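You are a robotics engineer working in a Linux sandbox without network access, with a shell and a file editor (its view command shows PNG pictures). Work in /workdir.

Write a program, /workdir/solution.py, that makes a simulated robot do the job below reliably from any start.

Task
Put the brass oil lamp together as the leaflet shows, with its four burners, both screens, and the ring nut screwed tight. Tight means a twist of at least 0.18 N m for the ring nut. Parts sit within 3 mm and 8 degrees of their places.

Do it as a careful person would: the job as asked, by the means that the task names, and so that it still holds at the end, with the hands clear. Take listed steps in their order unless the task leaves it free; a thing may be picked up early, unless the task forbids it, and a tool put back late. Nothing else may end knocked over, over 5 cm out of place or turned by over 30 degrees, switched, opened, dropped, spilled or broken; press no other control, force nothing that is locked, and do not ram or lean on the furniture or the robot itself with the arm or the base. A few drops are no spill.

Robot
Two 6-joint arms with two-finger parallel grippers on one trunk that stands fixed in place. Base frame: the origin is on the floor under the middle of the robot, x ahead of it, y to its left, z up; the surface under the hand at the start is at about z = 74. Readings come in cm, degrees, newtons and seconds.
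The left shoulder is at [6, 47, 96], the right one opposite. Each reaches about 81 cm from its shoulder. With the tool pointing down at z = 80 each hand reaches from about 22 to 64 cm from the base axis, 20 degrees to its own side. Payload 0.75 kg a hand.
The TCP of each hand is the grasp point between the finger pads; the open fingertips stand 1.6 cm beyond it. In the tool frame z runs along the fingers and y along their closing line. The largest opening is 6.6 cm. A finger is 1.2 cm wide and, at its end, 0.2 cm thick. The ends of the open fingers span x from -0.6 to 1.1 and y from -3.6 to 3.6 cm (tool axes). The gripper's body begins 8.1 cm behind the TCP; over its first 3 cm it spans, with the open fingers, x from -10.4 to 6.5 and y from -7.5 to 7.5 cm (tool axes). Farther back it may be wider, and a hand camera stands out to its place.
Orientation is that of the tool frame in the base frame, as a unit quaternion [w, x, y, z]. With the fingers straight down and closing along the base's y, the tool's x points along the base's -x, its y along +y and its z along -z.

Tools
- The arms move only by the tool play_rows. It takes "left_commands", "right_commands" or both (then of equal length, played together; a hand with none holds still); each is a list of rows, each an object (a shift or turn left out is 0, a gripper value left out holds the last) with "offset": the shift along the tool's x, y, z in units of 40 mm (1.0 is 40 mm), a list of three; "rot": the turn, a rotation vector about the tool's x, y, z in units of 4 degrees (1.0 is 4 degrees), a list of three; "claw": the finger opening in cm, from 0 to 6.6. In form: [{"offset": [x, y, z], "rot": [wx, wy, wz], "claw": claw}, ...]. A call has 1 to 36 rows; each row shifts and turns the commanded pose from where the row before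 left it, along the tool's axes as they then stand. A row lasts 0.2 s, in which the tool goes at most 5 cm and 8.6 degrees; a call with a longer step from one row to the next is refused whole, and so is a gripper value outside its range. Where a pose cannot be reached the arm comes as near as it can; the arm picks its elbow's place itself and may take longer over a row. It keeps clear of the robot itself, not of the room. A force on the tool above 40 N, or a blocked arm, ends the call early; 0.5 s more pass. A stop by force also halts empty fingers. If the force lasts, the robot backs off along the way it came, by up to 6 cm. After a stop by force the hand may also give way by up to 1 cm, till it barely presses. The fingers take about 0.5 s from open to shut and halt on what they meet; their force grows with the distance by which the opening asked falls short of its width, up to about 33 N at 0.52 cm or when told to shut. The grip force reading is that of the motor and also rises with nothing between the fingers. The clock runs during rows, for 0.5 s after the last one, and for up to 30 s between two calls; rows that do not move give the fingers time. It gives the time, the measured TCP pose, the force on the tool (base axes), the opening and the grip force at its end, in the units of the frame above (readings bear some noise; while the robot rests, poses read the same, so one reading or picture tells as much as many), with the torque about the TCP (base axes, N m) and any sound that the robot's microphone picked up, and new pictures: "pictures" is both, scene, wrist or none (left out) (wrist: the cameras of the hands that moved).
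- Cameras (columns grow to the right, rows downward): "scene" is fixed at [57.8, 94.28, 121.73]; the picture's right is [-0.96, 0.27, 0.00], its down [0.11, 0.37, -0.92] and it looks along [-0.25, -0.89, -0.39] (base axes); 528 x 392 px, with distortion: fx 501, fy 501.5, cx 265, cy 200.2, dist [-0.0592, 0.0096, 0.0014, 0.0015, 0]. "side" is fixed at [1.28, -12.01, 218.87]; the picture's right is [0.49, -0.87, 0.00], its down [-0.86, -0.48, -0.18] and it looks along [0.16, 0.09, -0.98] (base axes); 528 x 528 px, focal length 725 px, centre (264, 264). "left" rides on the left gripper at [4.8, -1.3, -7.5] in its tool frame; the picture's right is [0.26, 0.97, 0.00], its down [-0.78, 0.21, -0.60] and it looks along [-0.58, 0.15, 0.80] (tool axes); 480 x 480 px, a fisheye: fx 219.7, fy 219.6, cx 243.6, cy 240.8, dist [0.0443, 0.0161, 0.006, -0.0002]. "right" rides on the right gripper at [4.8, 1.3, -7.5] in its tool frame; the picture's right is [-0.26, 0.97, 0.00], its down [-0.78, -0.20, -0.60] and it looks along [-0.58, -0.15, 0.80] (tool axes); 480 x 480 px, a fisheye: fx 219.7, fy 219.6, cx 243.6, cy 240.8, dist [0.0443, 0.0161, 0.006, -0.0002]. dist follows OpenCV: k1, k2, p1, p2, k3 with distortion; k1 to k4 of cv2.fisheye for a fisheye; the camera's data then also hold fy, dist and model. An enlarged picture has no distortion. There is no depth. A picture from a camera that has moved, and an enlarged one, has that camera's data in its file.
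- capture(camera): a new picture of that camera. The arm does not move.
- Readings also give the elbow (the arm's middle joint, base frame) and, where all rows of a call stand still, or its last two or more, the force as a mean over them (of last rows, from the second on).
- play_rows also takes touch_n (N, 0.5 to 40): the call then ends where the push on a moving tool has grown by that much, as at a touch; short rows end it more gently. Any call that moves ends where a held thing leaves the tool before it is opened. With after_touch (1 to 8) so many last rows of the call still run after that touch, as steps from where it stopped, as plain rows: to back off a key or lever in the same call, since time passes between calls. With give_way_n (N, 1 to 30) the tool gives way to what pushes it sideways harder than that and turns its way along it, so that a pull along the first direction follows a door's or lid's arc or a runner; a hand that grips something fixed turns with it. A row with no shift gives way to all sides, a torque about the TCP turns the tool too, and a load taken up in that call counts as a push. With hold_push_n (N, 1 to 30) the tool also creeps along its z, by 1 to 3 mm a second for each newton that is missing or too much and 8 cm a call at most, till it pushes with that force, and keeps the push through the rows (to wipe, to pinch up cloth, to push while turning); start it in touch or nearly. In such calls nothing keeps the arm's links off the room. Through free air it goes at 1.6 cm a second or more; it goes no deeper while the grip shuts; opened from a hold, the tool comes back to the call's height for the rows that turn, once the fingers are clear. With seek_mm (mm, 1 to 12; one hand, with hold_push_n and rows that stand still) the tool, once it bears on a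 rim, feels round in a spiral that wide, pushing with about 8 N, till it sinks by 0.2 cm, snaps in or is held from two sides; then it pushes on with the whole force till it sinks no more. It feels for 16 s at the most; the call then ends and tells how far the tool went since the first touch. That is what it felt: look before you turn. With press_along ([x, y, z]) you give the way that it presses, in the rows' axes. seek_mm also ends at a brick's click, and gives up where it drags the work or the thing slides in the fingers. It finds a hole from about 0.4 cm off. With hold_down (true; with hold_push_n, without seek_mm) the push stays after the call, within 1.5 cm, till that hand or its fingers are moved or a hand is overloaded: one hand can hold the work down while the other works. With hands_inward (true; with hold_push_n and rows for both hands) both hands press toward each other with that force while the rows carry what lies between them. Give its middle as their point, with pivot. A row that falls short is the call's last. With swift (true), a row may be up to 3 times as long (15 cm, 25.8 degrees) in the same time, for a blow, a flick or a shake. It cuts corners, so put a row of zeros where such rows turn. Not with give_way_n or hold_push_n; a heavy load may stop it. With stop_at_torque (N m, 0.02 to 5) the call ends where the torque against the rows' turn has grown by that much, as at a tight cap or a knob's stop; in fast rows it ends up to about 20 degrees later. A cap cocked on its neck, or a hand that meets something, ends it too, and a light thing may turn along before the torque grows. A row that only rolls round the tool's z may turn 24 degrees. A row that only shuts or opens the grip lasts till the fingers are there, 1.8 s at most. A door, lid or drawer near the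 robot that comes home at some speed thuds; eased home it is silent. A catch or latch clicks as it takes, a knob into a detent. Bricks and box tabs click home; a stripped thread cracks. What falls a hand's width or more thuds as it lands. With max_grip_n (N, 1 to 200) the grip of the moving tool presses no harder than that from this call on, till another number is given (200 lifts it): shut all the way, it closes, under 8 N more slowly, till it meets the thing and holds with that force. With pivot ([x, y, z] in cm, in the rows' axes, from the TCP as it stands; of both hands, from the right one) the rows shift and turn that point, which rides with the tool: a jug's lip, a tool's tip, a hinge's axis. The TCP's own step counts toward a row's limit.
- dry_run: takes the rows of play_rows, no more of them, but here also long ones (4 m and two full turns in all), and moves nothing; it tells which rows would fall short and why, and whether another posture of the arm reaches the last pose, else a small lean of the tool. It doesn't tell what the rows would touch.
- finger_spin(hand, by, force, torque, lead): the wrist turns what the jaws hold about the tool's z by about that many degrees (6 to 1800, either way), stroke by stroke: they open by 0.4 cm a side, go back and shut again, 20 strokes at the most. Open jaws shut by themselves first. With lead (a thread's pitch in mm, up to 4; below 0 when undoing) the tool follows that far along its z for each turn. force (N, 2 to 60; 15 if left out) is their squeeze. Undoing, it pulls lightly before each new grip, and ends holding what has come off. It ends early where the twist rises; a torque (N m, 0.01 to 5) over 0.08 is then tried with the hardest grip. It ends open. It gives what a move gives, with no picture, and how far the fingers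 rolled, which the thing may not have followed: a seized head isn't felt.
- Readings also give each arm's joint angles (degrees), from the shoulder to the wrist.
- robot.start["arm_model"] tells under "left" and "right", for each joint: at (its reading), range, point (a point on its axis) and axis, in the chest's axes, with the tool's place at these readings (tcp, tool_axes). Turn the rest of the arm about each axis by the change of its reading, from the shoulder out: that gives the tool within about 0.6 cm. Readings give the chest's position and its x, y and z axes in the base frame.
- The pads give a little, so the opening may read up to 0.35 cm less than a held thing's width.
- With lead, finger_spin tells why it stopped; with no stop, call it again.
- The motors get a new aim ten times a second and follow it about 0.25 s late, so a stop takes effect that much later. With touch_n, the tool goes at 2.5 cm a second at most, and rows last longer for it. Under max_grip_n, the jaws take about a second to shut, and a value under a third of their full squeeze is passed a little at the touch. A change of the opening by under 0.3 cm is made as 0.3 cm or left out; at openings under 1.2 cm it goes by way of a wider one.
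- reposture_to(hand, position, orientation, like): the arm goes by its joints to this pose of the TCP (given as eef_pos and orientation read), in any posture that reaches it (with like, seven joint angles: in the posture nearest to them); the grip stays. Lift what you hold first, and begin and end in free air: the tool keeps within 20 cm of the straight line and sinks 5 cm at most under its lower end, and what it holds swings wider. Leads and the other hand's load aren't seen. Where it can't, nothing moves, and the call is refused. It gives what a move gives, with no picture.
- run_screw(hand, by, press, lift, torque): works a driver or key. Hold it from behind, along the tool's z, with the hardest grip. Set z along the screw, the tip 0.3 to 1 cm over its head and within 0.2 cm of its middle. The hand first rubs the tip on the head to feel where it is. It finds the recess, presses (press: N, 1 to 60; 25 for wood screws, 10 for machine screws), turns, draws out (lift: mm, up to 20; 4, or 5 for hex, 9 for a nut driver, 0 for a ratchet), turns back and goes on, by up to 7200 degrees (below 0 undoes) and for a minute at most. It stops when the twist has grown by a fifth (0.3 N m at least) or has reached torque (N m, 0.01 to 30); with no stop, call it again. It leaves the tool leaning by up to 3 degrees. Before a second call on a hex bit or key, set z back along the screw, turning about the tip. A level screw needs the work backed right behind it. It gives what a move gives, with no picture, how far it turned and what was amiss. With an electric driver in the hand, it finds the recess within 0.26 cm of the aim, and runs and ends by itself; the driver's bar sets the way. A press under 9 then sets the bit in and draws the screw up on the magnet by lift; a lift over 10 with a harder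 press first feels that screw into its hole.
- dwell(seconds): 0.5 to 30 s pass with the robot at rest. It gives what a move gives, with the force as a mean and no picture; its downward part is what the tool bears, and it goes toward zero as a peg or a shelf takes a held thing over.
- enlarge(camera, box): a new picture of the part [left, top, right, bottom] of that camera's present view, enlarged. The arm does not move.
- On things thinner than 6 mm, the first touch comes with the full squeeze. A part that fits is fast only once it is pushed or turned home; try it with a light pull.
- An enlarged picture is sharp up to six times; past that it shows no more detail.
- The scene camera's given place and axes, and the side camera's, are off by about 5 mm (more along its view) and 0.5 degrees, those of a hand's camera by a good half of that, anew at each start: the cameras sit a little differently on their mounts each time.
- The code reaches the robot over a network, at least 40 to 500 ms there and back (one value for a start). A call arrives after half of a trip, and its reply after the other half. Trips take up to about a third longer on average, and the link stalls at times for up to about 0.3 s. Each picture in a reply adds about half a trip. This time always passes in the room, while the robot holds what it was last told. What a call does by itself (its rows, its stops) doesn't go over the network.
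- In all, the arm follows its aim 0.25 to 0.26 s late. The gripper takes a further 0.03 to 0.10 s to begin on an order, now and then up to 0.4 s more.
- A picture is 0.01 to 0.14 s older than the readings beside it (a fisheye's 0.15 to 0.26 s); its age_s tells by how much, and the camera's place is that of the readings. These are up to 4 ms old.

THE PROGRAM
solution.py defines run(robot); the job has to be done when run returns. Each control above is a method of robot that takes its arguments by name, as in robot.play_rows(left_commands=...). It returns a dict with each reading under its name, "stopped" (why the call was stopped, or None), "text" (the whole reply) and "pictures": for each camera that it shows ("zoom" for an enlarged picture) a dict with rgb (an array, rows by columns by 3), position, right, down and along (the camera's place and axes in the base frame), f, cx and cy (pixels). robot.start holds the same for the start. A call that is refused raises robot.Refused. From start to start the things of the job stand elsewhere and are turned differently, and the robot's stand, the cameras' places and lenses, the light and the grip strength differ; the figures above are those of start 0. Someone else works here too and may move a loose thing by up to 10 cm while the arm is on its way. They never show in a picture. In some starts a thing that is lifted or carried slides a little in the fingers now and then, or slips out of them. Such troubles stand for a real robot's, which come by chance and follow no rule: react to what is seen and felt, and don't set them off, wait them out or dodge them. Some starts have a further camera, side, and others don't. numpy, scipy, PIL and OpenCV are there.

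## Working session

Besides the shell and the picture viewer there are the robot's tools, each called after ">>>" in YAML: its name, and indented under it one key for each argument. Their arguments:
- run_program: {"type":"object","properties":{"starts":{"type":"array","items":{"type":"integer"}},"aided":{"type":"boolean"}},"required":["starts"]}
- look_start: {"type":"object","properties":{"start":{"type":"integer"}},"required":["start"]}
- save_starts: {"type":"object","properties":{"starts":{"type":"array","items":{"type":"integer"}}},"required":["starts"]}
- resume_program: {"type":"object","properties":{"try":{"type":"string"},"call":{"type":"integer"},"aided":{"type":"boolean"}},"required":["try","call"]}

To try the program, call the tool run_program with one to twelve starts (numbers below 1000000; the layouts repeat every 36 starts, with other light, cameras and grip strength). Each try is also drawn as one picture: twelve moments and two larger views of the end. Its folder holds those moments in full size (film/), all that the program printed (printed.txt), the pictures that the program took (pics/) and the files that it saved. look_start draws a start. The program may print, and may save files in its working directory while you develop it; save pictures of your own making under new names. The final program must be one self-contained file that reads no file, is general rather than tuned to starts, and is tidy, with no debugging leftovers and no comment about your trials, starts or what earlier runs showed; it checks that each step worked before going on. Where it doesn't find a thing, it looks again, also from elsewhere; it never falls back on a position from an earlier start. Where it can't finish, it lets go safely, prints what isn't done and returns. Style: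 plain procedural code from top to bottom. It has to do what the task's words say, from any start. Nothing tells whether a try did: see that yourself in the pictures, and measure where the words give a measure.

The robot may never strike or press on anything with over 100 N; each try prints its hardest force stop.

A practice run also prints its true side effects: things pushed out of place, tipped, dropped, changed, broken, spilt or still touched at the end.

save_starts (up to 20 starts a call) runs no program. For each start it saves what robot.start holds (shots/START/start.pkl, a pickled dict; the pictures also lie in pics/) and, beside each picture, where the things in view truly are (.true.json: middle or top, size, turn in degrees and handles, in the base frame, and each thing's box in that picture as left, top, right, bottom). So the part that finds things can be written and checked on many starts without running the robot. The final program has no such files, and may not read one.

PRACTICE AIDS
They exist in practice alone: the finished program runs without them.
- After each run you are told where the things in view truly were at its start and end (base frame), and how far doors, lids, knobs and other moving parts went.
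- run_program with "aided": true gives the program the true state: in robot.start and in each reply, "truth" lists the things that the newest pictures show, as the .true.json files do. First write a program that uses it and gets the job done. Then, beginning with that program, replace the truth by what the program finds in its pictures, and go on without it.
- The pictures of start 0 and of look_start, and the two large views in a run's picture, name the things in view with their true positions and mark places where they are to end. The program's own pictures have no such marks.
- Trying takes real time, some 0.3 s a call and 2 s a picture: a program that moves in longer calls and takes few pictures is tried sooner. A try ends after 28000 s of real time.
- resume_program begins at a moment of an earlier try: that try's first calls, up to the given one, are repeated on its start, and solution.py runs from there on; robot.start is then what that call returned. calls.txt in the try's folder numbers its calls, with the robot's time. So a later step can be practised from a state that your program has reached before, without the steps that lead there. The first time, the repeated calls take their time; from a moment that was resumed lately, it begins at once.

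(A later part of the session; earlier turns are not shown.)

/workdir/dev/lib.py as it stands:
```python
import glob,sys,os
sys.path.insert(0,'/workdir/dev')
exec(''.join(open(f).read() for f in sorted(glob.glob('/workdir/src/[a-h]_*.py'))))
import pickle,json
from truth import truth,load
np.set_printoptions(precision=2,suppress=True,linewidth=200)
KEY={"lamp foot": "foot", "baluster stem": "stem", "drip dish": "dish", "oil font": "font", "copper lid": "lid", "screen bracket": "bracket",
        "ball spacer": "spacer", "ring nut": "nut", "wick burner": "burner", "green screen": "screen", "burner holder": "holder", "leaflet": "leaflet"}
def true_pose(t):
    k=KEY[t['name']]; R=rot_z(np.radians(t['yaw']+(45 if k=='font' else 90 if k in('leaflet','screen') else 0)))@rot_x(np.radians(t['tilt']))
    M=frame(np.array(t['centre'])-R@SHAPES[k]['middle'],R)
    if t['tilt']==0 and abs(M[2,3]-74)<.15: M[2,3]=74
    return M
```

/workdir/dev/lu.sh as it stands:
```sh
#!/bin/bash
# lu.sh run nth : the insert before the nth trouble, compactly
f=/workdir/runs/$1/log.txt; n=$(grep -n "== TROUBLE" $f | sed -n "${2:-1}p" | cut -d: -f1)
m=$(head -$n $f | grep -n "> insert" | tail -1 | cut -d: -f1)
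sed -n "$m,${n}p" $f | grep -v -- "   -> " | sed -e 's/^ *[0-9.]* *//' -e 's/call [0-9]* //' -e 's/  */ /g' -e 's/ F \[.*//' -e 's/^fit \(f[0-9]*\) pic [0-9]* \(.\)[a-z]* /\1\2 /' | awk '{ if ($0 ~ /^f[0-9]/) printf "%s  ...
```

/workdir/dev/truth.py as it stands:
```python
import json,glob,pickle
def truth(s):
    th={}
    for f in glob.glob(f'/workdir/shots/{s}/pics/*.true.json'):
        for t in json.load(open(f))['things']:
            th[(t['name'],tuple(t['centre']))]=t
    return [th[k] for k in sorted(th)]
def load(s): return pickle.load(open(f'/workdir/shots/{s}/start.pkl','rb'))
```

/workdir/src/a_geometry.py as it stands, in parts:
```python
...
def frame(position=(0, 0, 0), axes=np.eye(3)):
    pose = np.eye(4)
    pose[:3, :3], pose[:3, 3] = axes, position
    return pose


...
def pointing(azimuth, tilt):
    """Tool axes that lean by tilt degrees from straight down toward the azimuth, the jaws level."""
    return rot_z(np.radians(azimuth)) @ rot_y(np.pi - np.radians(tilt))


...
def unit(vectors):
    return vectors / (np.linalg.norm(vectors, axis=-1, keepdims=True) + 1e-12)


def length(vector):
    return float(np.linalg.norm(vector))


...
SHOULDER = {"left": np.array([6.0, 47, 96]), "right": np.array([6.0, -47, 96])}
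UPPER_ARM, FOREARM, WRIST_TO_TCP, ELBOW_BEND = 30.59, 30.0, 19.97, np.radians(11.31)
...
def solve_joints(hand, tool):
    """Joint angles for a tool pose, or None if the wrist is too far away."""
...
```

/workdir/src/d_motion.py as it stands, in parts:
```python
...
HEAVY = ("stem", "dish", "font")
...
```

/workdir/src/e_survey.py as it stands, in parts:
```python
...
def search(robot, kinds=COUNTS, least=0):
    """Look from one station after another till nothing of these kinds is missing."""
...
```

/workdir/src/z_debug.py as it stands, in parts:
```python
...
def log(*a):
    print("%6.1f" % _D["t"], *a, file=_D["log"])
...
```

>>> run_program:
  starts: [25,26,27,28,29,30,31,32,33,34,35]
  aided: true

```text
start 25: the program ran to its end; ended at 1333 s after 860 calls; force stops 0; side effects: none; picture: runs/032_start25/film.png
truly, at the start (base frame, cm): lamp foot middle [50.4, 5.7, 84.5], turned 125.0 degrees; baluster stem middle [30.3, 6.6, 76.2], turned -2.0 degrees; drip dish middle [37.0, 34.7, 75.2], turned -10.0 degrees; oil font middle [58.0, 28.8, 76.1], turned -18.0 degrees; wick burner middle [36.7, -24.4, 75.6], turned 39.0 degrees; wick burner middle [47.6, -32.5, 75.6], turned -17.0 degrees; wick burner middle [44.0, 22.0, 75.6], turned -77.0 degrees; wick burner middle [41.5, -29.3, 75.6], turned -147.0 degrees; copper lid middle [65.3, 40.1, 74.9], turned -76.0 degrees; screen bracket middle [36.7, -39.4, 74.7], turned 33.0 degrees; ball spacer middle [63.1, -10.3, 75.4], turned -44.0 degrees; green screen middle [55.2, -15.3, 78.2], turned -93.0 degrees; green screen middle [54.9, -21.3, 78.2], turned -93.0 degrees; ring nut middle [33.9, -11.0, 74.9], turned 98.0 degrees; burner holder middle [49.3, -17.7, 74.8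], turned -93.0 degrees
truly, at the end (base frame, cm): lamp foot middle [34.3, 5.4, 84.5], turned 123.0 degrees; baluster stem middle [34.3, 5.4, 78.8], turned -3.0 degrees; drip dish middle [34.2, 5.4, 82.3], turned -101.0 degrees; oil font middle [34.2, 5.3, 85.6], turned -16.0 degrees; wick burner middle [39.6, 8.4, 87.1], turned 52.0 degrees; wick burner middle [28.8, 2.4, 87.1], turned 53.0 degrees; wick burner middle [31.2, 10.7, 87.1], turned -108.0 degrees; wick burner middle [37.2, 0.0, 87.1], turned -82.0 degrees; copper lid middle [34.2, 5.4, 88.6], turned -137.0 degrees; screen bracket middle [34.2, 5.4, 90.2], turned -16.0 degrees; ball spacer middle [34.2, 5.4, 92.3], turned -30.0 degrees; green screen middle [41.3, 3.4, 93.4], turned -16.0 degrees; green screen middle [26.9, 7.5, 93.4], turned -16.0 degrees; ring nut middle [34.2, 5.4, 96.7], turned -176.0 degrees; burner holder middle [49.3, -17.6, 74.8], turned -93.0 degrees
the lamp is put together
t 1332.9 pics 454 cpu 326

start 26: the program ran to its end; ended at 1629 s after 930 calls; force stops 0; side effects: none; picture: runs/032_start26/film.png
truly, at the start (base frame, cm): lamp foot middle [50.1, -1.8, 84.5], turned 141.0 degrees; baluster stem middle [35.9, 11.5, 76.2], turned -3.0 degrees; drip dish middle [37.8, 44.5, 75.2], turned -70.0 degrees; oil font middle [51.9, 21.6, 76.1], turned 69.0 degrees; wick burner middle [31.6, -12.4, 75.6], turned 161.0 degrees; wick burner middle [41.1, -31.6, 75.6], turned 174.0 degrees; wick burner middle [38.4, -4.3, 75.6], turned 152.0 degrees; wick burner middle [49.1, -33.4, 75.6], turned -2.0 degrees; copper lid middle [64.9, 32.3, 74.9], turned -93.0 degrees; screen bracket middle [64.2, -8.0, 74.7], turned 87.0 degrees; ball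 spacer middle [37.5, -10.9, 75.4], turned -46.0 degrees; green screen middle [56.3, -20.3, 78.2], turned -94.0 degrees; green screen middle [55.9, -26.3, 78.2], turned -94.0 degrees; ring nut middle [44.8, -46.3, 74.9], turned -75.0 degrees; burner holder middle [50.4, -22.6, 74.8], turned -94.0 degrees
truly, at the end (base frame, cm): lamp foot middle [35.3, 8.5, 84.5], turned 138.0 degrees; baluster stem middle [35.2, 8.5, 78.8], turned -36.0 degrees; drip dish middle [35.2, 8.5, 82.3], turned 91.0 degrees; oil font middle [35.3, 8.5, 85.6], turned 64.0 degrees; wick burner middle [33.3, 14.4, 87.1], turned 166.0 degrees; wick burner middle [29.4, 6.6, 87.1], turned -167.0 degrees; wick burner middle [37.2, 2.6, 87.1], turned 171.0 degrees; wick burner middle [41.2, 10.5, 87.1], turned 134.0 degrees; copper lid middle [35.3, 8.5, 88.6], turned -125.0 degrees; screen bracket middle [35.3, 8.5, 90.2], turned 153.0 degrees; ball spacer middle [35.3, 8.5, 92.3], turned -49.0 degrees; green screen middle [42.0, 5.1, 93.4], turned -27.0 degrees; green screen middle [28.6, 11.9, 93.4], turned -27.0 degrees; ring nut middle [35.3, 8.5, 96.7], turned 52.0 degrees; burner holder middle [50.4, -22.7, 74.8], turned -94.0 degrees
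the lamp is put together
t 1627.8 pics 498 cpu 272

start 27: the program ran to its end; ended at 1130 s after 846 calls; force stops 0; side effects: none; picture: runs/032_start27/film.png
truly, at the start (base frame, cm): lamp foot middle [34.8, 9.9, 84.5], turned 82.0 degrees; baluster stem middle [57.3, 15.4, 76.2], turned -120.0 degrees; drip dish middle [39.0, 52.4, 75.2], turned -2.0 degrees; oil font middle [43.2, 30.9, 76.1], turned -98.0 degrees; wick burner middle [45.3, 0.0, 75.6], turned 40.0 degrees; wick burner middle [49.9, 14.5, 75.6], turned 126.0 degrees; wick burner middle [29.9, -1.6, 75.6], turned 2.0 degrees; wick burner middle [50.3, -18.1, 75.6], turned 105.0 degrees; copper lid middle [56.4, 39.4, 74.9], turned -58.0 degrees; screen bracket middle [32.7, -34.3, 74.7], turned -179.0 degrees; ball spacer middle [37.2, -24.2, 75.4], turned -170.0 degrees; green screen middle [40.2, -9.1, 78.2], turned -78.0 degrees; green screen middle [41.5, -14.9, 78.2], turned -78.0 degrees; ring nut middle [54.2, -7.8, 74.9], turned -93.0 degrees; burner holder middle [35.2, -13.0, 74.8], turned -78.0 degrees
truly, at the end (base frame, cm): lamp foot middle [34.8, 9.9, 84.5], turned 81.0 degrees; baluster stem middle [34.8, 9.9, 78.8], turned -167.0 degrees; drip dish middle [34.8, 9.9, 82.3], turned 164.0 degrees; oil font middle [34.8, 9.9, 85.6], turned -120.0 degrees; wick burner middle [40.8, 11.5, 87.1], turned 25.0 degrees; wick burner middle [33.2, 15.8, 87.1], turned 110.0 degrees; wick burner middle [28.9, 8.2, 87.1], turned -29.0 degrees; wick burner middle [36.4, 3.9, 87.1], turned 134.0 degrees; copper lid middle [34.8, 9.8, 88.6], turned -88.0 degrees; screen bracket middle [34.8, 9.8, 90.2], turned 151.0 degrees; ball spacer middle [34.8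, 9.8, 92.3], turned 174.0 degrees; green screen middle [28.3, 13.5, 93.4], turned -29.0 degrees; green screen middle [41.5, 6.0, 93.4], turned -29.0 degrees; ring nut middle [34.7, 9.9, 96.7], turned 175.0 degrees; burner holder middle [35.1, -12.9, 74.8], turned -77.0 degrees
the lamp is put together
t 1129.7 pics 469 cpu 257

start 28: the program ran to its end; ended at 1477 s after 870 calls; force stops 0; side effects: none; picture: runs/032_start28/film.png
truly, at the start (base frame, cm): lamp foot middle [39.9, -9.3, 84.5], turned 106.0 degrees; baluster stem middle [54.0, 23.1, 76.2], turned 49.0 degrees; drip dish middle [34.7, 35.7, 75.2], turned 166.0 degrees; oil font middle [38.7, 9.2, 76.1], turned -48.0 degrees; wick burner middle [29.8, -33.4, 75.6], turned -165.0 degrees; wick burner middle [58.8, -20.9, 75.6], turned 120.0 degrees; wick burner middle [60.9, -10.8, 75.6], turned -135.0 degrees; wick burner middle [50.0, -7.3, 75.6], turned 73.0 degrees; copper lid middle [56.5, 30.0, 74.9], turned -81.0 degrees; screen bracket middle [53.4, 9.0, 74.7], turned 64.0 degrees; ball spacer middle [39.9, -38.8, 75.4], turned 54.0 degrees; green screen middle [43.5, -21.5, 78.2], turned -90.0 degrees; green screen middle [43.5, -27.5, 78.2], turned -90.0 degrees; ring nut middle [55.5, -32.2, 74.9], turned 37.0 degrees; burner holder middle [37.8, -24.2, 74.8], turned -90.0 degrees
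truly, at the end (base frame, cm): lamp foot middle [33.4, -8.7, 84.5], turned 107.0 degrees; baluster stem middle [33.4, -8.7, 78.8], turned -116.0 degrees; drip dish middle [33.4, -8.7, 82.3], turned 61.0 degrees; oil font middle [33.4, -8.7, 85.6], turned -74.0 degrees; wick burner middle [36.4, -3.4, 87.1], turned 166.0 degrees; wick burner middle [30.3, -14.1, 87.1], turned 150.0 degrees; wick burner middle [28.0, -5.7, 87.1], turned -119.0 degrees; wick burner middle [38.8, -11.8, 87.1], turned 97.0 degrees; copper lid middle [33.4, -8.7, 88.6], turned -141.0 degrees; screen bracket middle [33.4, -8.7, 90.2], turned 106.0 degrees; ball spacer middle [33.4, -8.7, 92.3], turned 114.0 degrees; green screen middle [31.3, -1.4, 93.4], turned -74.0 degrees; green screen middle [35.4, -16.0, 93.4], turned -74.0 degrees; ring nut middle [33.4, -8.7, 96.7], turned 19.0 degrees; burner holder middle [37.8, -24.2, 74.8], turned -90.0 degrees
the lamp is put together
t 1475.6 pics 467 cpu 233

start 29: the program ran to its end; ended at 1233 s after 827 calls; force stops 0; side effects: none; picture: runs/032_start29/film.png
truly, at the start (base frame, cm): lamp foot middle [39.7, 10.7, 84.5], turned 91.0 degrees; baluster stem middle [26.9, 6.8, 76.2], turned 65.0 degrees; drip dish middle [36.4, 52.3, 75.2], turned 14.0 degrees; oil font middle [46.5, 32.3, 76.1], turned -172.0 degrees; wick burner middle [35.8, 22.3, 75.6], turned 70.0 degrees; wick burner middle [59.0, 0.2, 75.6], turned -27.0 degrees; wick burner middle [29.9, 1.2, 75.6], turned 33.0 degrees; wick burner middle [46.6, 23.6, 75.6], turned 49.0 degrees; copper lid middle [51.9, 49.4, 74.9], turned -109.0 degrees; screen bracket middle [51.9, 4.1, 74.7], turned 85.0 degrees; ball spacer middle [30.2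, -22.3, 75.4], turned -107.0 degrees; green screen middle [43.4, -5.1, 78.2], turned -92.0 degrees; green screen middle [43.2, -11.1, 78.2], turned -92.0 degrees; ring nut middle [42.4, -20.8, 74.9], turned 41.0 degrees; burner holder middle [37.6, -7.6, 74.8], turned -92.0 degrees; leaflet middle [76.0, 17.9, 87.3], turned -77.0 degrees
truly, at the end (base frame, cm): lamp foot middle [39.7, 10.8, 84.5], turned 90.0 degrees; baluster stem middle [39.7, 10.8, 78.8], turned 15.0 degrees; drip dish middle [39.6, 10.8, 82.3], turned 178.0 degrees; oil font middle [39.7, 10.8, 85.6], turned 164.0 degrees; wick burner middle [45.1, 13.9, 87.1], turned 98.0 degrees; wick burner middle [42.7, 5.4, 87.1], turned -33.0 degrees; wick burner middle [34.3, 7.7, 87.1], turned 18.0 degrees; wick burner middle [36.6, 16.2, 87.1], turned 35.0 degrees; copper lid middle [39.7, 10.8, 88.6], turned -154.0 degrees; screen bracket middle [39.7, 10.8, 90.2], turned 164.0 degrees; ball spacer middle [39.7, 10.8, 92.3], turned -2.0 degrees; green screen middle [46.9, 8.7, 93.4], turned 164.0 degrees; green screen middle [32.4, 12.8, 93.4], turned -16.0 degrees; ring nut middle [39.7, 10.8, 96.7], turned 97.0 degrees
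the lamp is put together
t 1232.7 pics 446 cpu 251

start 30: the program ran to its end; ended at 1401 s after 898 calls; force stops 0; side effects: none; picture: runs/032_start30/film.png
truly, at the start (base frame, cm): lamp foot middle [41.9, 5.4, 84.5], turned 3.0 degrees; baluster stem middle [55.9, 19.4, 76.2], turned 174.0 degrees; drip dish middle [34.3, 37.6, 75.2], turned -96.0 degrees; oil font middle [50.7, 34.6, 76.1], turned 103.0 degrees; wick burner middle [47.7, 15.7, 75.6], turned 41.0 degrees; wick burner middle [40.1, -22.6, 75.6], turned -111.0 degrees; wick burner middle [36.7, 14.5, 75.6], turned 141.0 degrees; wick burner middle [27.7, -19.5, 75.6], turned 39.0 degrees; copper lid middle [52.9, 47.4, 74.9], turned -87.0 degrees; screen bracket middle [55.8, -13.1, 74.7], turned 86.0 degrees; ball spacer middle [47.4, -20.3, 75.4], turned -170.0 degrees; green screen middle [44.4, -7.1, 78.2], turned -93.0 degrees; green screen middle [44.0, -13.1, 78.2], turned -93.0 degrees; ring nut middle [29.2, 4.1, 74.9], turned -148.0 degrees; burner holder middle [38.5, -9.6, 74.8], turned -93.0 degrees
truly, at the end (base frame, cm): lamp foot middle [31.3, 5.1, 84.5], turned 3.0 degrees; baluster stem middle [31.3, 5.1, 78.8], turned -21.0 degrees; drip dish middle [31.3, 5.1, 82.3], turned -78.0 degrees; oil font middle [31.4, 5.1, 85.6], turned 89.0 degrees; wick burner middle [27.1, 9.6, 87.1], turned 24.0 degrees; wick burner middle [27.0, 0.8, 87.1], turned -81.0 degrees; wick burner middle [35.8, 9.5, 87.1], turned -174.0 degrees; wick burner middle [35.7, 0.7, 87.1], turned 83.0 degrees; copper lid middle [31.4, 5.1, 88.6], turned -147.0 degrees; screen bracket middle [31.3, 5.1, 90.2], turned 0.0 degrees; ball spacer middle [31.3, 5.1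, 92.3], turned -125.0 degrees; green screen middle [23.8, 5.1, 93.4], turned 0.0 degrees; green screen middle [38.7, 5.0, 93.4], turned 0.0 degrees; ring nut middle [31.3, 5.1, 96.7], turned 178.0 degrees
the lamp is put together
t 1399.8 pics 489 cpu 297

start 31: the program ran to its end; ended at 1500 s after 873 calls; force stops 0; side effects: none; picture: runs/032_start31/film.png
truly, at the start (base frame, cm): lamp foot middle [46.7, 0.0, 84.5], turned -74.0 degrees; baluster stem middle [34.8, -8.1, 76.2], turned -26.0 degrees; drip dish middle [35.7, 33.8, 75.2], turned 83.0 degrees; oil font middle [47.8, 17.2, 76.1], turned -76.0 degrees; wick burner middle [58.2, -6.6, 75.6], turned 7.0 degrees; wick burner middle [38.1, 14.6, 75.6], turned -62.0 degrees; wick burner middle [34.1, 13.1, 75.6], turned 162.0 degrees; wick burner middle [28.8, -39.3, 75.6], turned -141.0 degrees; copper lid middle [54.0, 39.4, 74.9], turned -124.0 degrees; screen bracket middle [44.5, -38.9, 74.7], turned -142.0 degrees; ball spacer middle [50.6, -24.9, 75.4], turned -52.0 degrees; green screen middle [43.5, -16.5, 78.2], turned -90.0 degrees; green screen middle [43.5, -22.5, 78.2], turned -90.0 degrees; ring nut middle [53.0, -13.0, 74.9], turned -135.0 degrees; burner holder middle [37.8, -19.2, 74.8], turned -90.0 degrees
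truly, at the end (base frame, cm): lamp foot middle [30.2, 2.4, 84.5], turned -77.0 degrees; baluster stem middle [30.2, 2.4, 78.8], turned -58.0 degrees; drip dish middle [30.1, 2.4, 82.3], turned -99.0 degrees; oil font middle [30.2, 2.4, 85.6], turned -94.0 degrees; wick burner middle [25.5, -1.7, 87.1], turned 19.0 degrees; wick burner middle [26.1, 7.1, 87.1], turned -140.0 degrees; wick burner middle [34.8, 6.4, 87.1], turned 174.0 degrees; wick burner middle [34.2, -2.2, 87.1], turned -53.0 degrees; copper lid middle [30.2, 2.4, 88.6], turned 173.0 degrees; screen bracket middle [30.2, 2.4, 90.2], turned 176.0 degrees; ball spacer middle [30.2, 2.4, 92.3], turned 5.0 degrees; green screen middle [37.8, 2.0, 93.4], turned -4.0 degrees; green screen middle [22.7, 2.9, 93.4], turned -3.0 degrees; ring nut middle [30.1, 2.4, 96.7], turned -176.0 degrees; burner holder middle [37.8, -19.3, 74.8], turned -90.0 degrees
the lamp is put together
t 1498.3 pics 470 cpu 248

start 32: the program ran to its end; ended at 1387 s after 874 calls; force stops 0; side effects: none; picture: runs/032_start32/film.png
truly, at the start (base frame, cm): lamp foot middle [52.4, 2.7, 84.5], turned 61.0 degrees; baluster stem middle [37.0, 4.3, 76.2], turned 95.0 degrees; drip dish middle [39.8, 41.8, 75.2], turned 178.0 degrees; oil font middle [47.0, 22.4, 76.1], turned -75.0 degrees; wick burner middle [49.2, -40.4, 75.6], turned -13.0 degrees; wick burner middle [33.2, 10.8, 75.6], turned -122.0 degrees; wick burner middle [40.4, -24.8, 75.6], turned 39.0 degrees; wick burner middle [59.0, -17.4, 75.6], turned -137.0 degrees; copper lid middle [64.0, 37.8, 74.9], turned -88.0 degrees; screen bracket middle [66.2, -25.9, 74.7], turned 70.0 degrees; ball spacer middle [30.4, -21.0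, 75.4], turned 97.0 degrees; green screen middle [49.6, -10.2, 78.2], turned -90.0 degrees; green screen middle [49.6, -16.2, 78.2], turned -90.0 degrees; ring nut middle [54.9, -25.1, 74.9], turned -168.0 degrees; burner holder middle [43.8, -13.0, 74.8], turned -90.0 degrees
truly, at the end (base frame, cm): lamp foot middle [34.7, 5.6, 84.5], turned 58.0 degrees; baluster stem middle [34.7, 5.7, 78.8], turned -86.0 degrees; drip dish middle [34.6, 5.6, 82.3], turned -168.0 degrees; oil font middle [34.7, 5.6, 85.6], turned -136.0 degrees; wick burner middle [28.5, 5.7, 87.1], turned 17.0 degrees; wick burner middle [34.7, 11.9, 87.1], turned -122.0 degrees; wick burner middle [40.8, 5.5, 87.1], turned 142.0 degrees; wick burner middle [34.6, -0.5, 87.1], turned -108.0 degrees; copper lid middle [34.7, 5.7, 88.6], turned -134.0 degrees; screen bracket middle [34.7, 5.6, 90.2], turned 134.0 degrees; ball spacer middle [34.7, 5.6, 92.3], turned -174.0 degrees; green screen middle [29.6, 10.9, 93.4], turned -46.0 degrees; green screen middle [39.9, 0.2, 93.4], turned -46.0 degrees; ring nut middle [34.7, 5.7, 96.7], turned 53.0 degrees; burner holder middle [43.8, -13.0, 74.8], turned -90.0 degrees
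the lamp is put together
t 1386.1 pics 455 cpu 249

start 33: the program ran to its end; ended at 1704 s after 1067 calls; force stops 1, the hardest at 40 N; side effects: none; picture: runs/032_start33/film.png
truly, at the start (base frame, cm): lamp foot middle [45.6, -1.8, 84.5], turned -85.0 degrees; baluster stem middle [27.6, 0.9, 76.2], turned 4.0 degrees; drip dish middle [36.6, 31.6, 75.2], turned -108.0 degrees; oil font middle [54.8, 15.6, 76.1], turned -87.0 degrees; wick burner middle [44.0, 7.5, 75.6], turned -124.0 degrees; wick burner middle [40.1, 10.8, 75.6], turned 46.0 degrees; wick burner middle [60.0, -19.5, 75.6], turned -23.0 degrees; wick burner middle [34.2, 2.9, 75.6], turned -111.0 degrees; copper lid middle [52.0, 28.3, 74.9], turned -129.0 degrees; screen bracket middle [56.3, -2.5, 74.7], turned -83.0 degrees; ball spacer middle [32.0, -7.2, 75.4], turned -95.0 degrees; green screen middle [42.9, -16.2, 78.2], turned -93.0 degrees; green screen middle [42.6, -22.2, 78.2], turned -93.0 degrees; ring nut middle [53.9, -28.3, 74.9], turned -145.0 degrees; burner holder middle [37.0, -18.6, 74.8], turned -93.0 degrees
truly, at the end (base frame, cm): lamp foot middle [29.8, 4.0, 84.5], turned -87.0 degrees; baluster stem middle [29.8, 4.0, 78.8], turned 48.0 degrees; drip dish middle [29.8, 4.1, 82.3], turned 86.0 degrees; oil font middle [29.8, 4.0, 85.6], turned -120.0 degrees; wick burner middle [23.8, 2.4, 87.1], turned -110.0 degrees; wick burner middle [35.8, 5.7, 87.1], turned 76.0 degrees; wick burner middle [31.4, -1.9, 87.1], turned -12.0 degrees; wick burner middle [28.1, 10.0, 87.1], turned -111.0 degrees; copper lid middle [29.8, 4.0, 88.6], turned -175.0 degrees; screen bracket middle [29.8, 4.0, 90.2], turned -32.0 degrees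; ball spacer middle [29.8, 4.0, 92.3], turned -128.0 degrees; green screen middle [36.1, 0.0, 93.4], turned -33.0 degrees; green screen middle [23.6, 7.9, 93.4], turned -32.0 degrees; ring nut middle [29.8, 4.0, 96.7], turned -176.0 degrees; burner holder middle [37.0, -18.6, 74.8], turned -93.0 degrees
the screen 1 can't be lined up
the arm was stopped: stopped in row 5 (right hand): the force on the tool passed its limit at 40 N (the readings are from after the stop); the commanded pose is now the measured one
the lamp is put together
t 1703.2 pics 565 cpu 329

start 34: the program ran to its end; ended at 1396 s after 929 calls; force stops 0; side effects: none; picture: runs/032_start34/film.png
truly, at the start (base frame, cm): lamp foot middle [52.4, 0.1, 84.5], turned -135.0 degrees; baluster stem middle [34.9, 15.8, 76.2], turned -135.0 degrees; drip dish middle [35.1, 43.5, 75.2], turned -79.0 degrees; oil font middle [49.8, 23.4, 76.1], turned 97.0 degrees; wick burner middle [40.5, 8.0, 75.6], turned 83.0 degrees; wick burner middle [28.0, -5.7, 75.6], turned 40.0 degrees; wick burner middle [51.4, 12.8, 75.6], turned 147.0 degrees; wick burner middle [35.6, -9.7, 74.8], turned -4.0 degrees; copper lid middle [54.1, 36.3, 74.9], turned -87.0 degrees; screen bracket middle [32.3, -34.9, 74.7], turned -40.0 degrees; ball spacer middle [54.2, -20.0, 75.4], turned -157.0 degrees; green screen middle [45.1, -14.9, 78.2], turned -84.0 degrees; green screen middle [45.7, -20.8, 78.2], turned -84.0 degrees; ring nut middle [38.2, -0.8, 74.9], turned 70.0 degrees; burner holder middle [39.7, -18.2, 74.8], turned -84.0 degrees
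truly, at the end (base frame, cm): lamp foot middle [33.0, 6.4, 84.5], turned -137.0 degrees; baluster stem middle [33.0, 6.4, 78.8], turned -151.0 degrees; drip dish middle [33.0, 6.5, 82.3], turned 85.0 degrees; oil font middle [33.0, 6.4, 85.6], turned 44.0 degrees; wick burner middle [26.8, 6.6, 87.1], turned 53.0 degrees; wick burner middle [32.8, 0.2, 87.1], turned 24.0 degrees; wick burner middle [33.1, 12.6, 87.1], turned 118.0 degrees; wick burner middle [39.2, 6.3, 87.1], turned 105.0 degrees; copper lid middle [33.0, 6.4, 88.6], turned -133.0 degrees; screen bracket middle [33.0, 6.5, 90.2], turned 133.0 degrees; ball spacer middle [33.0, 6.5, 92.3], turned 156.0 degrees; green screen middle [27.9, 11.9, 93.4], turned -46.0 degrees; green screen middle [38.2, 1.0, 93.4], turned -47.0 degrees; ring nut middle [33.1, 6.4, 96.7], turned -9.0 degrees; burner holder middle [39.6, -18.3, 74.8], turned -85.0 degrees
the lamp is put together
t 1395.8 pics 497 cpu 304

start 35: the program ran to its end; ended at 1372 s after 886 calls; force stops 0; side effects: none; picture: runs/032_start35/film.png
truly, at the start (base frame, cm): lamp foot middle [41.7, 3.0, 84.5], turned -123.0 degrees; baluster stem middle [31.5, 18.6, 76.2], turned -109.0 degrees; drip dish middle [32.2, 31.6, 75.2], turned -174.0 degrees; oil font middle [50.4, 21.8, 76.1], turned -33.0 degrees; wick burner middle [38.2, 15.7, 75.6], turned 11.0 degrees; wick burner middle [47.7, -15.1, 75.6], turned 122.0 degrees; wick burner middle [49.2, -23.4, 75.6], turned 111.0 degrees; wick burner middle [33.7, -23.5, 75.6], turned -23.0 degrees; copper lid middle [50.2, 39.3, 74.9], turned -96.0 degrees; screen bracket middle [55.1, -8.0, 74.7], turned 100.0 degrees; ball spacer middle [28.8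, 8.3, 75.4], turned 18.0 degrees; green screen middle [41.5, -11.2, 78.2], turned -91.0 degrees; green screen middle [41.5, -17.2, 78.2], turned -91.0 degrees; ring nut middle [36.0, -29.7, 74.9], turned -155.0 degrees; burner holder middle [35.8, -13.9, 74.8], turned -91.0 degrees
truly, at the end (base frame, cm): lamp foot middle [32.3, 4.0, 84.5], turned -125.0 degrees; baluster stem middle [32.2, 4.0, 78.8], turned 40.0 degrees; drip dish middle [32.3, 4.0, 82.3], turned 19.0 degrees; oil font middle [32.3, 4.0, 85.6], turned -31.0 degrees; wick burner middle [30.9, 10.0, 87.1], turned 26.0 degrees; wick burner middle [38.4, 5.5, 87.1], turned 70.0 degrees; wick burner middle [33.8, -2.0, 87.1], turned 159.0 degrees; wick burner middle [26.3, 2.5, 87.1], turned -39.0 degrees; copper lid middle [32.3, 4.0, 88.6], turned -157.0 degrees; screen bracket middle [32.3, 4.0, 90.2], turned 149.0 degrees; ball spacer middle [32.3, 4.0, 92.3], turned 8.0 degrees; green screen middle [25.7, 8.0, 93.4], turned -31.0 degrees; green screen middle [38.5, 0.2, 93.4], turned -31.0 degrees; ring nut middle [32.3, 4.1, 96.7], turned 38.0 degrees; burner holder middle [35.8, -13.9, 74.8], turned -91.0 degrees
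the lamp is put together
t 1371.2 pics 481 cpu 317
```

```bash
cd /workdir/dev; W=200 ./lu.sh 032_start33 1 | head -70
```

```text
> insert right screen 1
> watch left False
move left [27.87 10.77 98.22] az -45 tilt 40 miss [ 0.12 -0.04 -0.07] 0.2
> check_lamp left
f757l font: e0.68 f0.99 s2.0 n132 | f758l nut: e0.80 f0.92 s1.4 n183 | f759l foot: e0.64 f0.95 s1.2 n45 | f760l screen 1: e0.74 f0.87 s1.7 n310 | f761r screen 1: e0.64 f0.84 s0.9 n171 | f762l bracket:
move right [36.24 0.33 98.3 ] az 61 tilt 10 miss [-0.06 -0.03 0.18] 0.2
f764l screen 1: e0.78 f0.91 s1.9 n182 | f765r screen 1: e0.68 f0.95 s0.5 n186 | f766l bracket: e0.70 f0.82 s2.0 n265 | f767r bracket: e0.71 f0.98 s1.2 n342 | compare screen 1 0.035
move right [36.29 0.39 97.32] az 61 tilt 9 miss [-0.03 0.01 -0.15] 0.4
f768l screen 1: e0.74 f0.90 s1.2 n212 | f769r screen 1: e0.66 f0.97 s0.6 n192 | f770l bracket: e0.69 f0.82 s1.0 n301 | f771r bracket: e0.72 f0.97 s0.9 n167 | compare screen 1 0.030
move right [36.39 0.39 96.88] az 58 tilt 10 miss [ 0.06 0.01 -0.19] 0.4
f772l screen 1: e0.74 f0.90 s0.5 n209 | f773r screen 1: e0.63 f0.88 s0.6 n193 | f774l bracket: e0.64 f0.79 s1.1 n130 | f775r bracket: e0.74 f0.95 s0.7 n169 | compare screen 1 0.029
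off screen 1 [ 0.07 -0.01 1.27] [-0.29 -0.17 -0.2 ]
move right [36.38 0.18 98.19] az 61 tilt 10 miss [ 0.04 -0.2 0.08] 0.3
f776l screen 1: e0.77 f0.90 s0.7 n181 | f777r screen 1: e0.70 f0.95 s0.5 n191 | f778l bracket: e0.69 f0.81 s1.0 n271 | f779r bracket: e0.71 f0.98 s1.6 n350 | compare screen 1 0.033
move right [36.31 0.16 97.1 ] az 59 tilt 10 miss [-0.04 -0.22 -0.35] 0.2
f780l screen 1: e0.76 f0.90 s0.8 n212 | f781r screen 1: e0.63 f0.88 s0.6 n193 | f782l bracket: e0.65 f0.80 s0.6 n278 | f783r bracket: e0.72 f0.96 s0.9 n161 | compare screen 1 0.030
move right [36.22 0.25 97.05] az 61 tilt 9 miss [-0.13 -0.13 0.01] 0.3
f784l screen 1: e0.75 f0.91 s0.4 n217 | f785r screen 1: e0.67 f0.97 s0.4 n191 | f786l bracket: e0.64 f0.80 s0.6 n143 | f787r bracket: e0.71 f0.96 s0.8 n144 | compare screen 1 0.029
off screen 1 [-0.15 -0.15 1.46] [-0.06 0.19 0.06]
move right [36.36 0.45 97.94] az 62 tilt 10 miss [ 0.01 0.06 -0.15] 0.2
f788l screen 1: e0.77 f0.91 s0.7 n195 | f789r screen 1: e0.68 f0.95 s0.7 n187 | f790l bracket: e0.69 f0.82 s0.5 n277 | f791r bracket: e0.71 f0.98 s1.0 n174 | compare screen 1 0.032
move right [36.36 0.41 97.59] az 61 tilt 10 miss [-0. 0.02 0.16] 0.2
f792l screen 1: e0.76 f0.90 s1.4 n208 | f793r screen 1: e0.68 f0.96 s0.7 n191 | f794l bracket: e0.68 f0.82 s0.8 n289 | f795r bracket: e0.71 f0.97 s0.9 n170 | compare screen 1 0.031
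move right [36.34 0.33 97.06] az 60 tilt 9 miss [-0.02 -0.07 0.03] 0.2
f796l screen 1: e0.74 f0.92 s0.7 n219 | f797r screen 1: e0.67 f0.97 s0.6 n193 | f798l bracket: e0.64 f0.81 s0.5 n274 | f799r bracket: e0.74 f0.97 s0.5 n165 | compare screen 1 0.029
off screen 1 [-0. -0.08 1.49] [-0.2 -0.05 0.15]
move right [36.33 0.48 97.92] az 62 tilt 10 miss [-0.03 0.09 -0.16] 0.2
f800l screen 1: e0.78 f0.92 s0.4 n194 | f801r screen 1: e0.69 f0.96 s0.6 n186 | f802l bracket: e0.68 f0.82 s0.4 n277 | f803r bracket: e0.72 f0.97 s1.1 n171 | compare screen 1 0.032
move right [36.52 0.46 97.82] az 58 tilt 10 miss [0.16 0.06 0.4 ] 0.6
f804l screen 1: e0.78 f0.91 s0.5 n198 | f805r screen 1: e0.68 f0.88 s0.6 n181 | f806l bracket: e0.68 f0.82 s0.3 n276 | f807r bracket: e0.69 f0.97 s1.0 n353 | compare screen 1 0.031
move right [36.36 0.54 97.38] az 61 tilt 10 miss [-0.01 0.14 0.36] 0.2
f808l screen 1: e0.76 f0.91 s0.8 n211 | f809r screen 1: e0.68 f0.97 s0.6 n187 | f810l bracket: e0.67 f0.82 s0.6 n298 | f811r bracket: e0.72 f0.96 s0.8 n158 | compare screen 1 0.030
off screen 1 [0. 0.16 1.8 ] [ 0.22 -0.02 0.08]
move right [36.37 0.45 98.14] az 61 tilt 10 miss [-0. 0.05 0.07] 0.2
f812l screen 1: e0.77 f0.91 s0.5 n191 | f813r screen 1: e0.70 f0.95 s0.5 n183 | f814l bracket: e0.68 f0.82 s0.3 n270 | f815r bracket: e0.71 f0.98 s1.8 n350 | compare screen 1 0.032
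move right [36.34 0.35 97.22] az 60 tilt 9 miss [-0.02 -0.04 -0.21] 0.0
f816l screen 1: e0.75 f0.90 s0.8 n215 | f817r screen 1: e0.67 f0.97 s0.6 n194 | f818l bracket: e0.68 f0.82 s0.5 n302 | f819r bracket: e0.70 f0.97 s0.7 n164 | compare screen 1 0.029
move right [36.26 0.34 96.88] az 61 tilt 9 miss [-0.11 -0.06 -0.14] 0.1
f820l screen 1: e0.74 f0.92 s0.4 n222 | f821r screen 1: e0.67 f0.96 s0.6 n195 | f822l bracket: e0.63 f0.77 s0.5 n128 | f823r bracket: e0.74 f0.97 s1.1 n144 | compare screen 1 0.028
off screen 1 [-0.11 -0.08 1.3 ] [-0.04 0.18 0.05]
move right [36.35 0.48 98.01] az 61 tilt 9 miss [-0.01 0.08 -0.07] 0.2
f824l screen 1: e0.77 f0.92 s0.4 n194 | f825r screen 1: e0.69 f0.95 s0.5 n187 | f826l bracket: e0.68 f0.82 s0.8 n273 | f827r bracket: e0.69 f0.98 s0.9 n174 | compare screen 1 0.032
move right [36.49 0.54 97.65] az 58 tilt 10 miss [0.12 0.14 0.22] 0.5
f828l screen 1: e0.77 f0.91 s0.8 n206 | f829r screen 1: e0.66 f0.89 s0.6 n188 | f830l bracket: e0.68 f0.81 s0.6 n279 | f831r bracket: e0.71 f0.98 s0.7 n176 | compare screen 1 0.031
move right [36.28 0.29 96.99] az 58 tilt 9 miss [-0.08 -0.1 -0.05] 0.4
f832l screen 1: e0.74 f0.91 s0.3 n220 | f833r screen 1: e0.63 f0.89 s0.4 n191 | f834l bracket: e0.64 f0.80 s0.4 n142 | f835r bracket: e0.70 f0.95 s0.5 n162 | compare screen 1 0.029
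off screen 1 [-0.06 -0.11 1.41] [-0.14 -0.18 -0.31]
move right [36.28 0.29 97.86] az 61 tilt 9 miss [-0.08 -0.1 -0.23] 0.3
f836l screen 1: e0.76 f0.90 s0.5 n195 | f837r screen 1: e0.68 f0.95 s0.7 n194 | f838l bracket: e0.69 f0.82 s0.3 n278 | f839r bracket: e0.72 f0.97 s0.9 n171 | compare screen 1 0.031
move right [36.41 0.23 96.87] az 61 tilt 9 miss [ 0.05 -0.16 -0.55] 0.4
f840l screen 1: e0.74 f0.92 s0.4 n222 | f841r screen 1: e0.68 f0.96 s0.5 n194 | f842l bracket: e0.64 f0.78 s0.5 n129 | f843r bracket: e0.73 f0.98 s0.6 n160 | compare screen 1 0.028
move right [36.4 0.39 97.01] az 61 tilt 9 miss [ 0.03 -0.01 -0.02] 0.3
f844l screen 1: e0.75 f0.92 s0.6 n217 | f845r screen 1: e0.68 f0.97 s0.5 n193 | f846l bracket: e0.64 f0.81 s0.2 n276 | f847r bracket: e0.72 f0.95 s5.2 n164 BAD | f848r bracket: e0.73 f0.95 s0.8 n167 |
off screen 1 [0.07 0.18 1.54] [ 0.32 -0.48 0.23]
< insert TROUBLE the screen 1 can't be lined up
< move TROUBLE the screen 1 can't be lined up
== TROUBLE the screen 1 can't be lined up
```

```bash
cd /workdir/dev; cat > miss2.py <<'E'
from lib import *
import re
rows=[]
for f in sorted(glob.glob('/workdir/runs/03[12]_start*/log.txt')+glob.glob('/workdir/runs/028_start1[135]/log.txt')):
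    cur=None;k=0
    for l in open(f):
        m=re.search(r'> insert (\w+) (\w+)',l)
        if m: cur=m.groups();k=0
        if '> lower' in l or 'TROUBLE' in l: cur=None
        m=re.search(r'move (\w+) call (\d+) \[(.*?)\] az (\S+) tilt (\S+) miss \[(.*?)\] (\S+)',l)
        if m and cur and m.group(1)==cur[0]:
            p=np.array(m.group(3).split(),float); d=np.array(m.group(6).split(),float); T=frame(p,pointing(float(m.group(4)),float(m.group(5))))
            q=solve_joints(cur[0],T)
            if q is None: continue
            w=p-T[:3,2]*WRIST_TO_TCP-SHOULDER[cur[0]]; u=unit(w[:2])
            rows.append((length(w),float(m.group(5)),k%3,d[:2]@u,d[0]*u[1]-d[1]*u[0],d[2],*np.degrees(q),cur[1] in HEAVY)); k+=1
R=np.array(rows); print(len(R))
L=R[R[:,2]==2]
def tab(col,edges,name):
    print(name)
    for a,b in zip(edges,edges[1:]):
        s=L[(L[:,col]>=a)&(L[:,col]<b)]
        if len(s): print('  %5.0f-%5.0f n=%3d mean'%(a,b,len(s)),s[:,3:6].mean(0),'rms',np.sqrt((s[:,3:6]**2).mean(0)))
tab(0,[20,40,45,50,53,56,58,61],'reach'); tab(1,[0,12,22,32,45,60,120],'tilt'); tab(10,[0,18,25,35,50,70,130],'q5')
for k in range(3): s=R[R[:,2]==k]; print(k,s[:,3:6].mean(0),np.sqrt((s[:,3:6]**2).mean(0)))
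E
python miss2.py
```

```text
1380
reach
     20-   40 n= 17 mean [-0.02 -0.02 -0.01] rms [0.06 0.05 0.1 ]
     40-   45 n= 76 mean [-0.   -0.    0.02] rms [0.06 0.06 0.09]
     45-   50 n= 76 mean [ 0.01 -0.01 -0.  ] rms [0.05 0.06 0.1 ]
     50-   53 n= 45 mean [-0.    0.02  0.02] rms [0.06 0.06 0.11]
     53-   56 n= 62 mean [-0.02  0.   -0.04] rms [0.06 0.06 0.15]
     56-   58 n=134 mean [-0.01 -0.    0.  ] rms [0.07 0.06 0.18]
     58-   61 n= 43 mean [-0.01  0.   -0.01] rms [0.06 0.07 0.21]
tilt
      0-   12 n= 75 mean [-0.02  0.   -0.05] rms [0.06 0.06 0.15]
     12-   22 n=144 mean [-0.    0.   -0.01] rms [0.06 0.07 0.14]
     22-   32 n=100 mean [-0.01 -0.   -0.01] rms [0.06 0.06 0.17]
     32-   45 n= 23 mean [ 0.01  0.02 -0.01] rms [0.06 0.06 0.17]
     45-   60 n= 92 mean [-0.   -0.01  0.04] rms [0.06 0.06 0.11]
     60-  120 n= 19 mean [-0.03 -0.01  0.05] rms [0.06 0.04 0.15]
q5
     18-   25 n=  1 mean [-0.   -0.04 -0.03] rms [0.   0.04 0.03]
     25-   35 n= 12 mean [-0.01 -0.01 -0.01] rms [0.04 0.03 0.05]
     35-   50 n= 65 mean [-0.   -0.01  0.01] rms [0.05 0.07 0.09]
     50-   70 n=195 mean [ 0. -0. -0.] rms [0.06 0.06 0.14]
     70-  130 n=180 mean [-0.02 -0.   -0.01] rms [0.06 0.06 0.17]
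0 [ 0.02 -0.    0.02] [0.08 0.07 0.17]
1 [ 0.01 -0.    0.03] [0.07 0.06 0.17]
2 [-0.01 -0.   -0.  ] [0.06 0.06 0.14]
```

```bash
cd /workdir/runs/032_start33; n=$(grep -n "== TROUBLE" log.txt | head -1 | cut -d: -f1); sed -n "$n,\$p" log.txt | grep -v "   -> \|  fit " | sed -e 's/^ *//' -e 's/call [0-9]* //' -e 's/  */ /g' | cut -c1-150 | head -48
```

```text
1435.4 == TROUBLE the screen 1 can't be lined up
1435.4 > free_hand right
1439.3 move right [ 35.47 -0.86 101.49] az 60 tilt 10 miss [0. 0.16 0.45] 0.6 F [2.3, 4.1, -4.2] w 0.19
1439.3 > take_command right
1444.2 move left [ 30.11 41.95 105.87] az -2 tilt 10 miss [ 0.15 -0.06 -0.04] 0.2 F [1.1, -1.4, -5.4] w 6.55
1449.1 move right [ 51.77 -24.6 83.61] az 81 tilt 10 miss [-0.03 0.03 -0.13] 0.4 F [1.8, 0.8, 3.9] w 0.19
1449.1 > set_down right screen 1
1451.3 move right [ 51.73 -24.63 81.6 ] az 82 tilt 10 miss [-0.09 -0.07 -0.15] 0.4 F [-3.2, -1.1, 3.7] w 0.19
1453.1 move right [ 51.62 -24.61 80.32] az 86 tilt 10 miss [-0.2 -0.05 -0.22] 0.8 F [-6.7, -2.5, 2.0] w 0.19
1454.6 move right [ 51.77 -24.6 79.75] az 83 tilt 10 miss [-0.05 -0.04 0.01] 0.4 F [-3.3, -1.9, 3.0] w 0.19
1454.6 > let_go right screen 1
1455.6 jaws right 1.4 -> 1.39 0.1 [3.5, 1.8, 2.8]
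1458.0 move right [ 51.97 -25.13 83.95] az 78 tilt 10 miss [0.24 0.09 0.39] 0.7 F [1.6, 0.5, -6.0] w 1.39
1458.0 STATE 19screen1 call 901
1458.0 == work_on screen 1 cpu 279
1458.0 > move screen 1
1458.0 > grasp screen 1
1460.2 move right [ 51.78 -24.7 86.86] az 80 tilt 10 miss [-0.04 -0.13 0.11] 0.3 F [-0.3, -0.2, -5.8] w 2.4
1460.2 > take_command right
1461.1 > find_again right screen 1
1461.1 > lose screen 1
1461.1 > scan right
1461.1 > search
1461.1 STATE 20screen1 call 907
1461.1 == work_on screen 1 cpu 281
1461.1 > move screen 2
1461.1 > grasp screen 2
1469.2 move right [ 42.93 -16.55 87.54] az -2 tilt 10 miss [ 0.09 -0.05 0.21] 0.2 F [10.2, 8.7, -1.9] w 2.4
1469.2 > take_command right
1472.7 move right [ 42.71 -16.54 84.62] az -6 tilt 10 miss [-0.13 -0.14 -0.23] 0.3 F [-4.6, -3.4, 1.5] w 2.4
1474.5 move right [ 42.78 -16.4 82.94] az -6 tilt 10 miss [-0.06 -0. 0.09] 0.3 F [1.3, 2.3, 4.3] w 2.4
1476.8 move right [ 42.95 -16.34 81.38] az -5 tilt 10 miss [0.11 0.04 0.03] 0.1 F [0.7, 0.5, 5.0] w 2.4
1478.8 move right [ 42.87 -16.23 80.71] az -3 tilt 10 miss [ 0.03 0.14 -0.04] 0.2 F [0.5, 1.9, 4.6] w 2.4
1480.0 move right [ 42.8 -16.29 80.46] az -3 tilt 10 miss [-0.04 0.08 0.06] 0.2 F [2.4, 2.0, 4.0] w 2.4
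1481.1 jaws right 0 -> 0.19 33.6 [0.5, 0.3, 6.6]
1483.7 move right [ 42.87 -16.4 84.48] az -4 tilt 10 miss [ 0.06 -0.07 0.07] 0.0 F [-0.6, -0.6, -6.5] w 0.19
1488.6 move right [36.59 0.18 99.51] az 62 tilt 9 miss [ 0.22 -0.1 -0.15] 0.4 F [-9.9, -16.6, -6.7] w 0.19
1488.6 > insert right screen 2
1488.6 > watch left False
1493.0 move left [27.87 10.67 98.08] az -45 tilt 40 miss [ 0.23 0.06 -0.13] 0.3 F [0.2, -1.3, 3.7] w 6.55
1493.0 > check_lamp left
1493.0 compare screen 2 0.042
1497.6 move right [36.36 0.49 98.15] az 60 tilt 9 miss [ 0.04 0.14 -0.01] 0.1 F [12.0, 19.5, 4.2] w 0.19
1497.6 compare screen 2 0.033
1500.4 move right [36.21 0.39 97.53] az 61 tilt 9 miss [-0.13 0.02 0.02] 0.5 F [2.7, 4.3, -2.9] w 0.19
1500.4 compare screen 2 0.031
1503.0 move right [36.3 0.43 96.97] az 61 tilt 9 miss [-0.05 0.06 -0.12] 0.1 F [1.7, 2.3, 4.4] w 0.19
1503.0 compare screen 2 0.029
```

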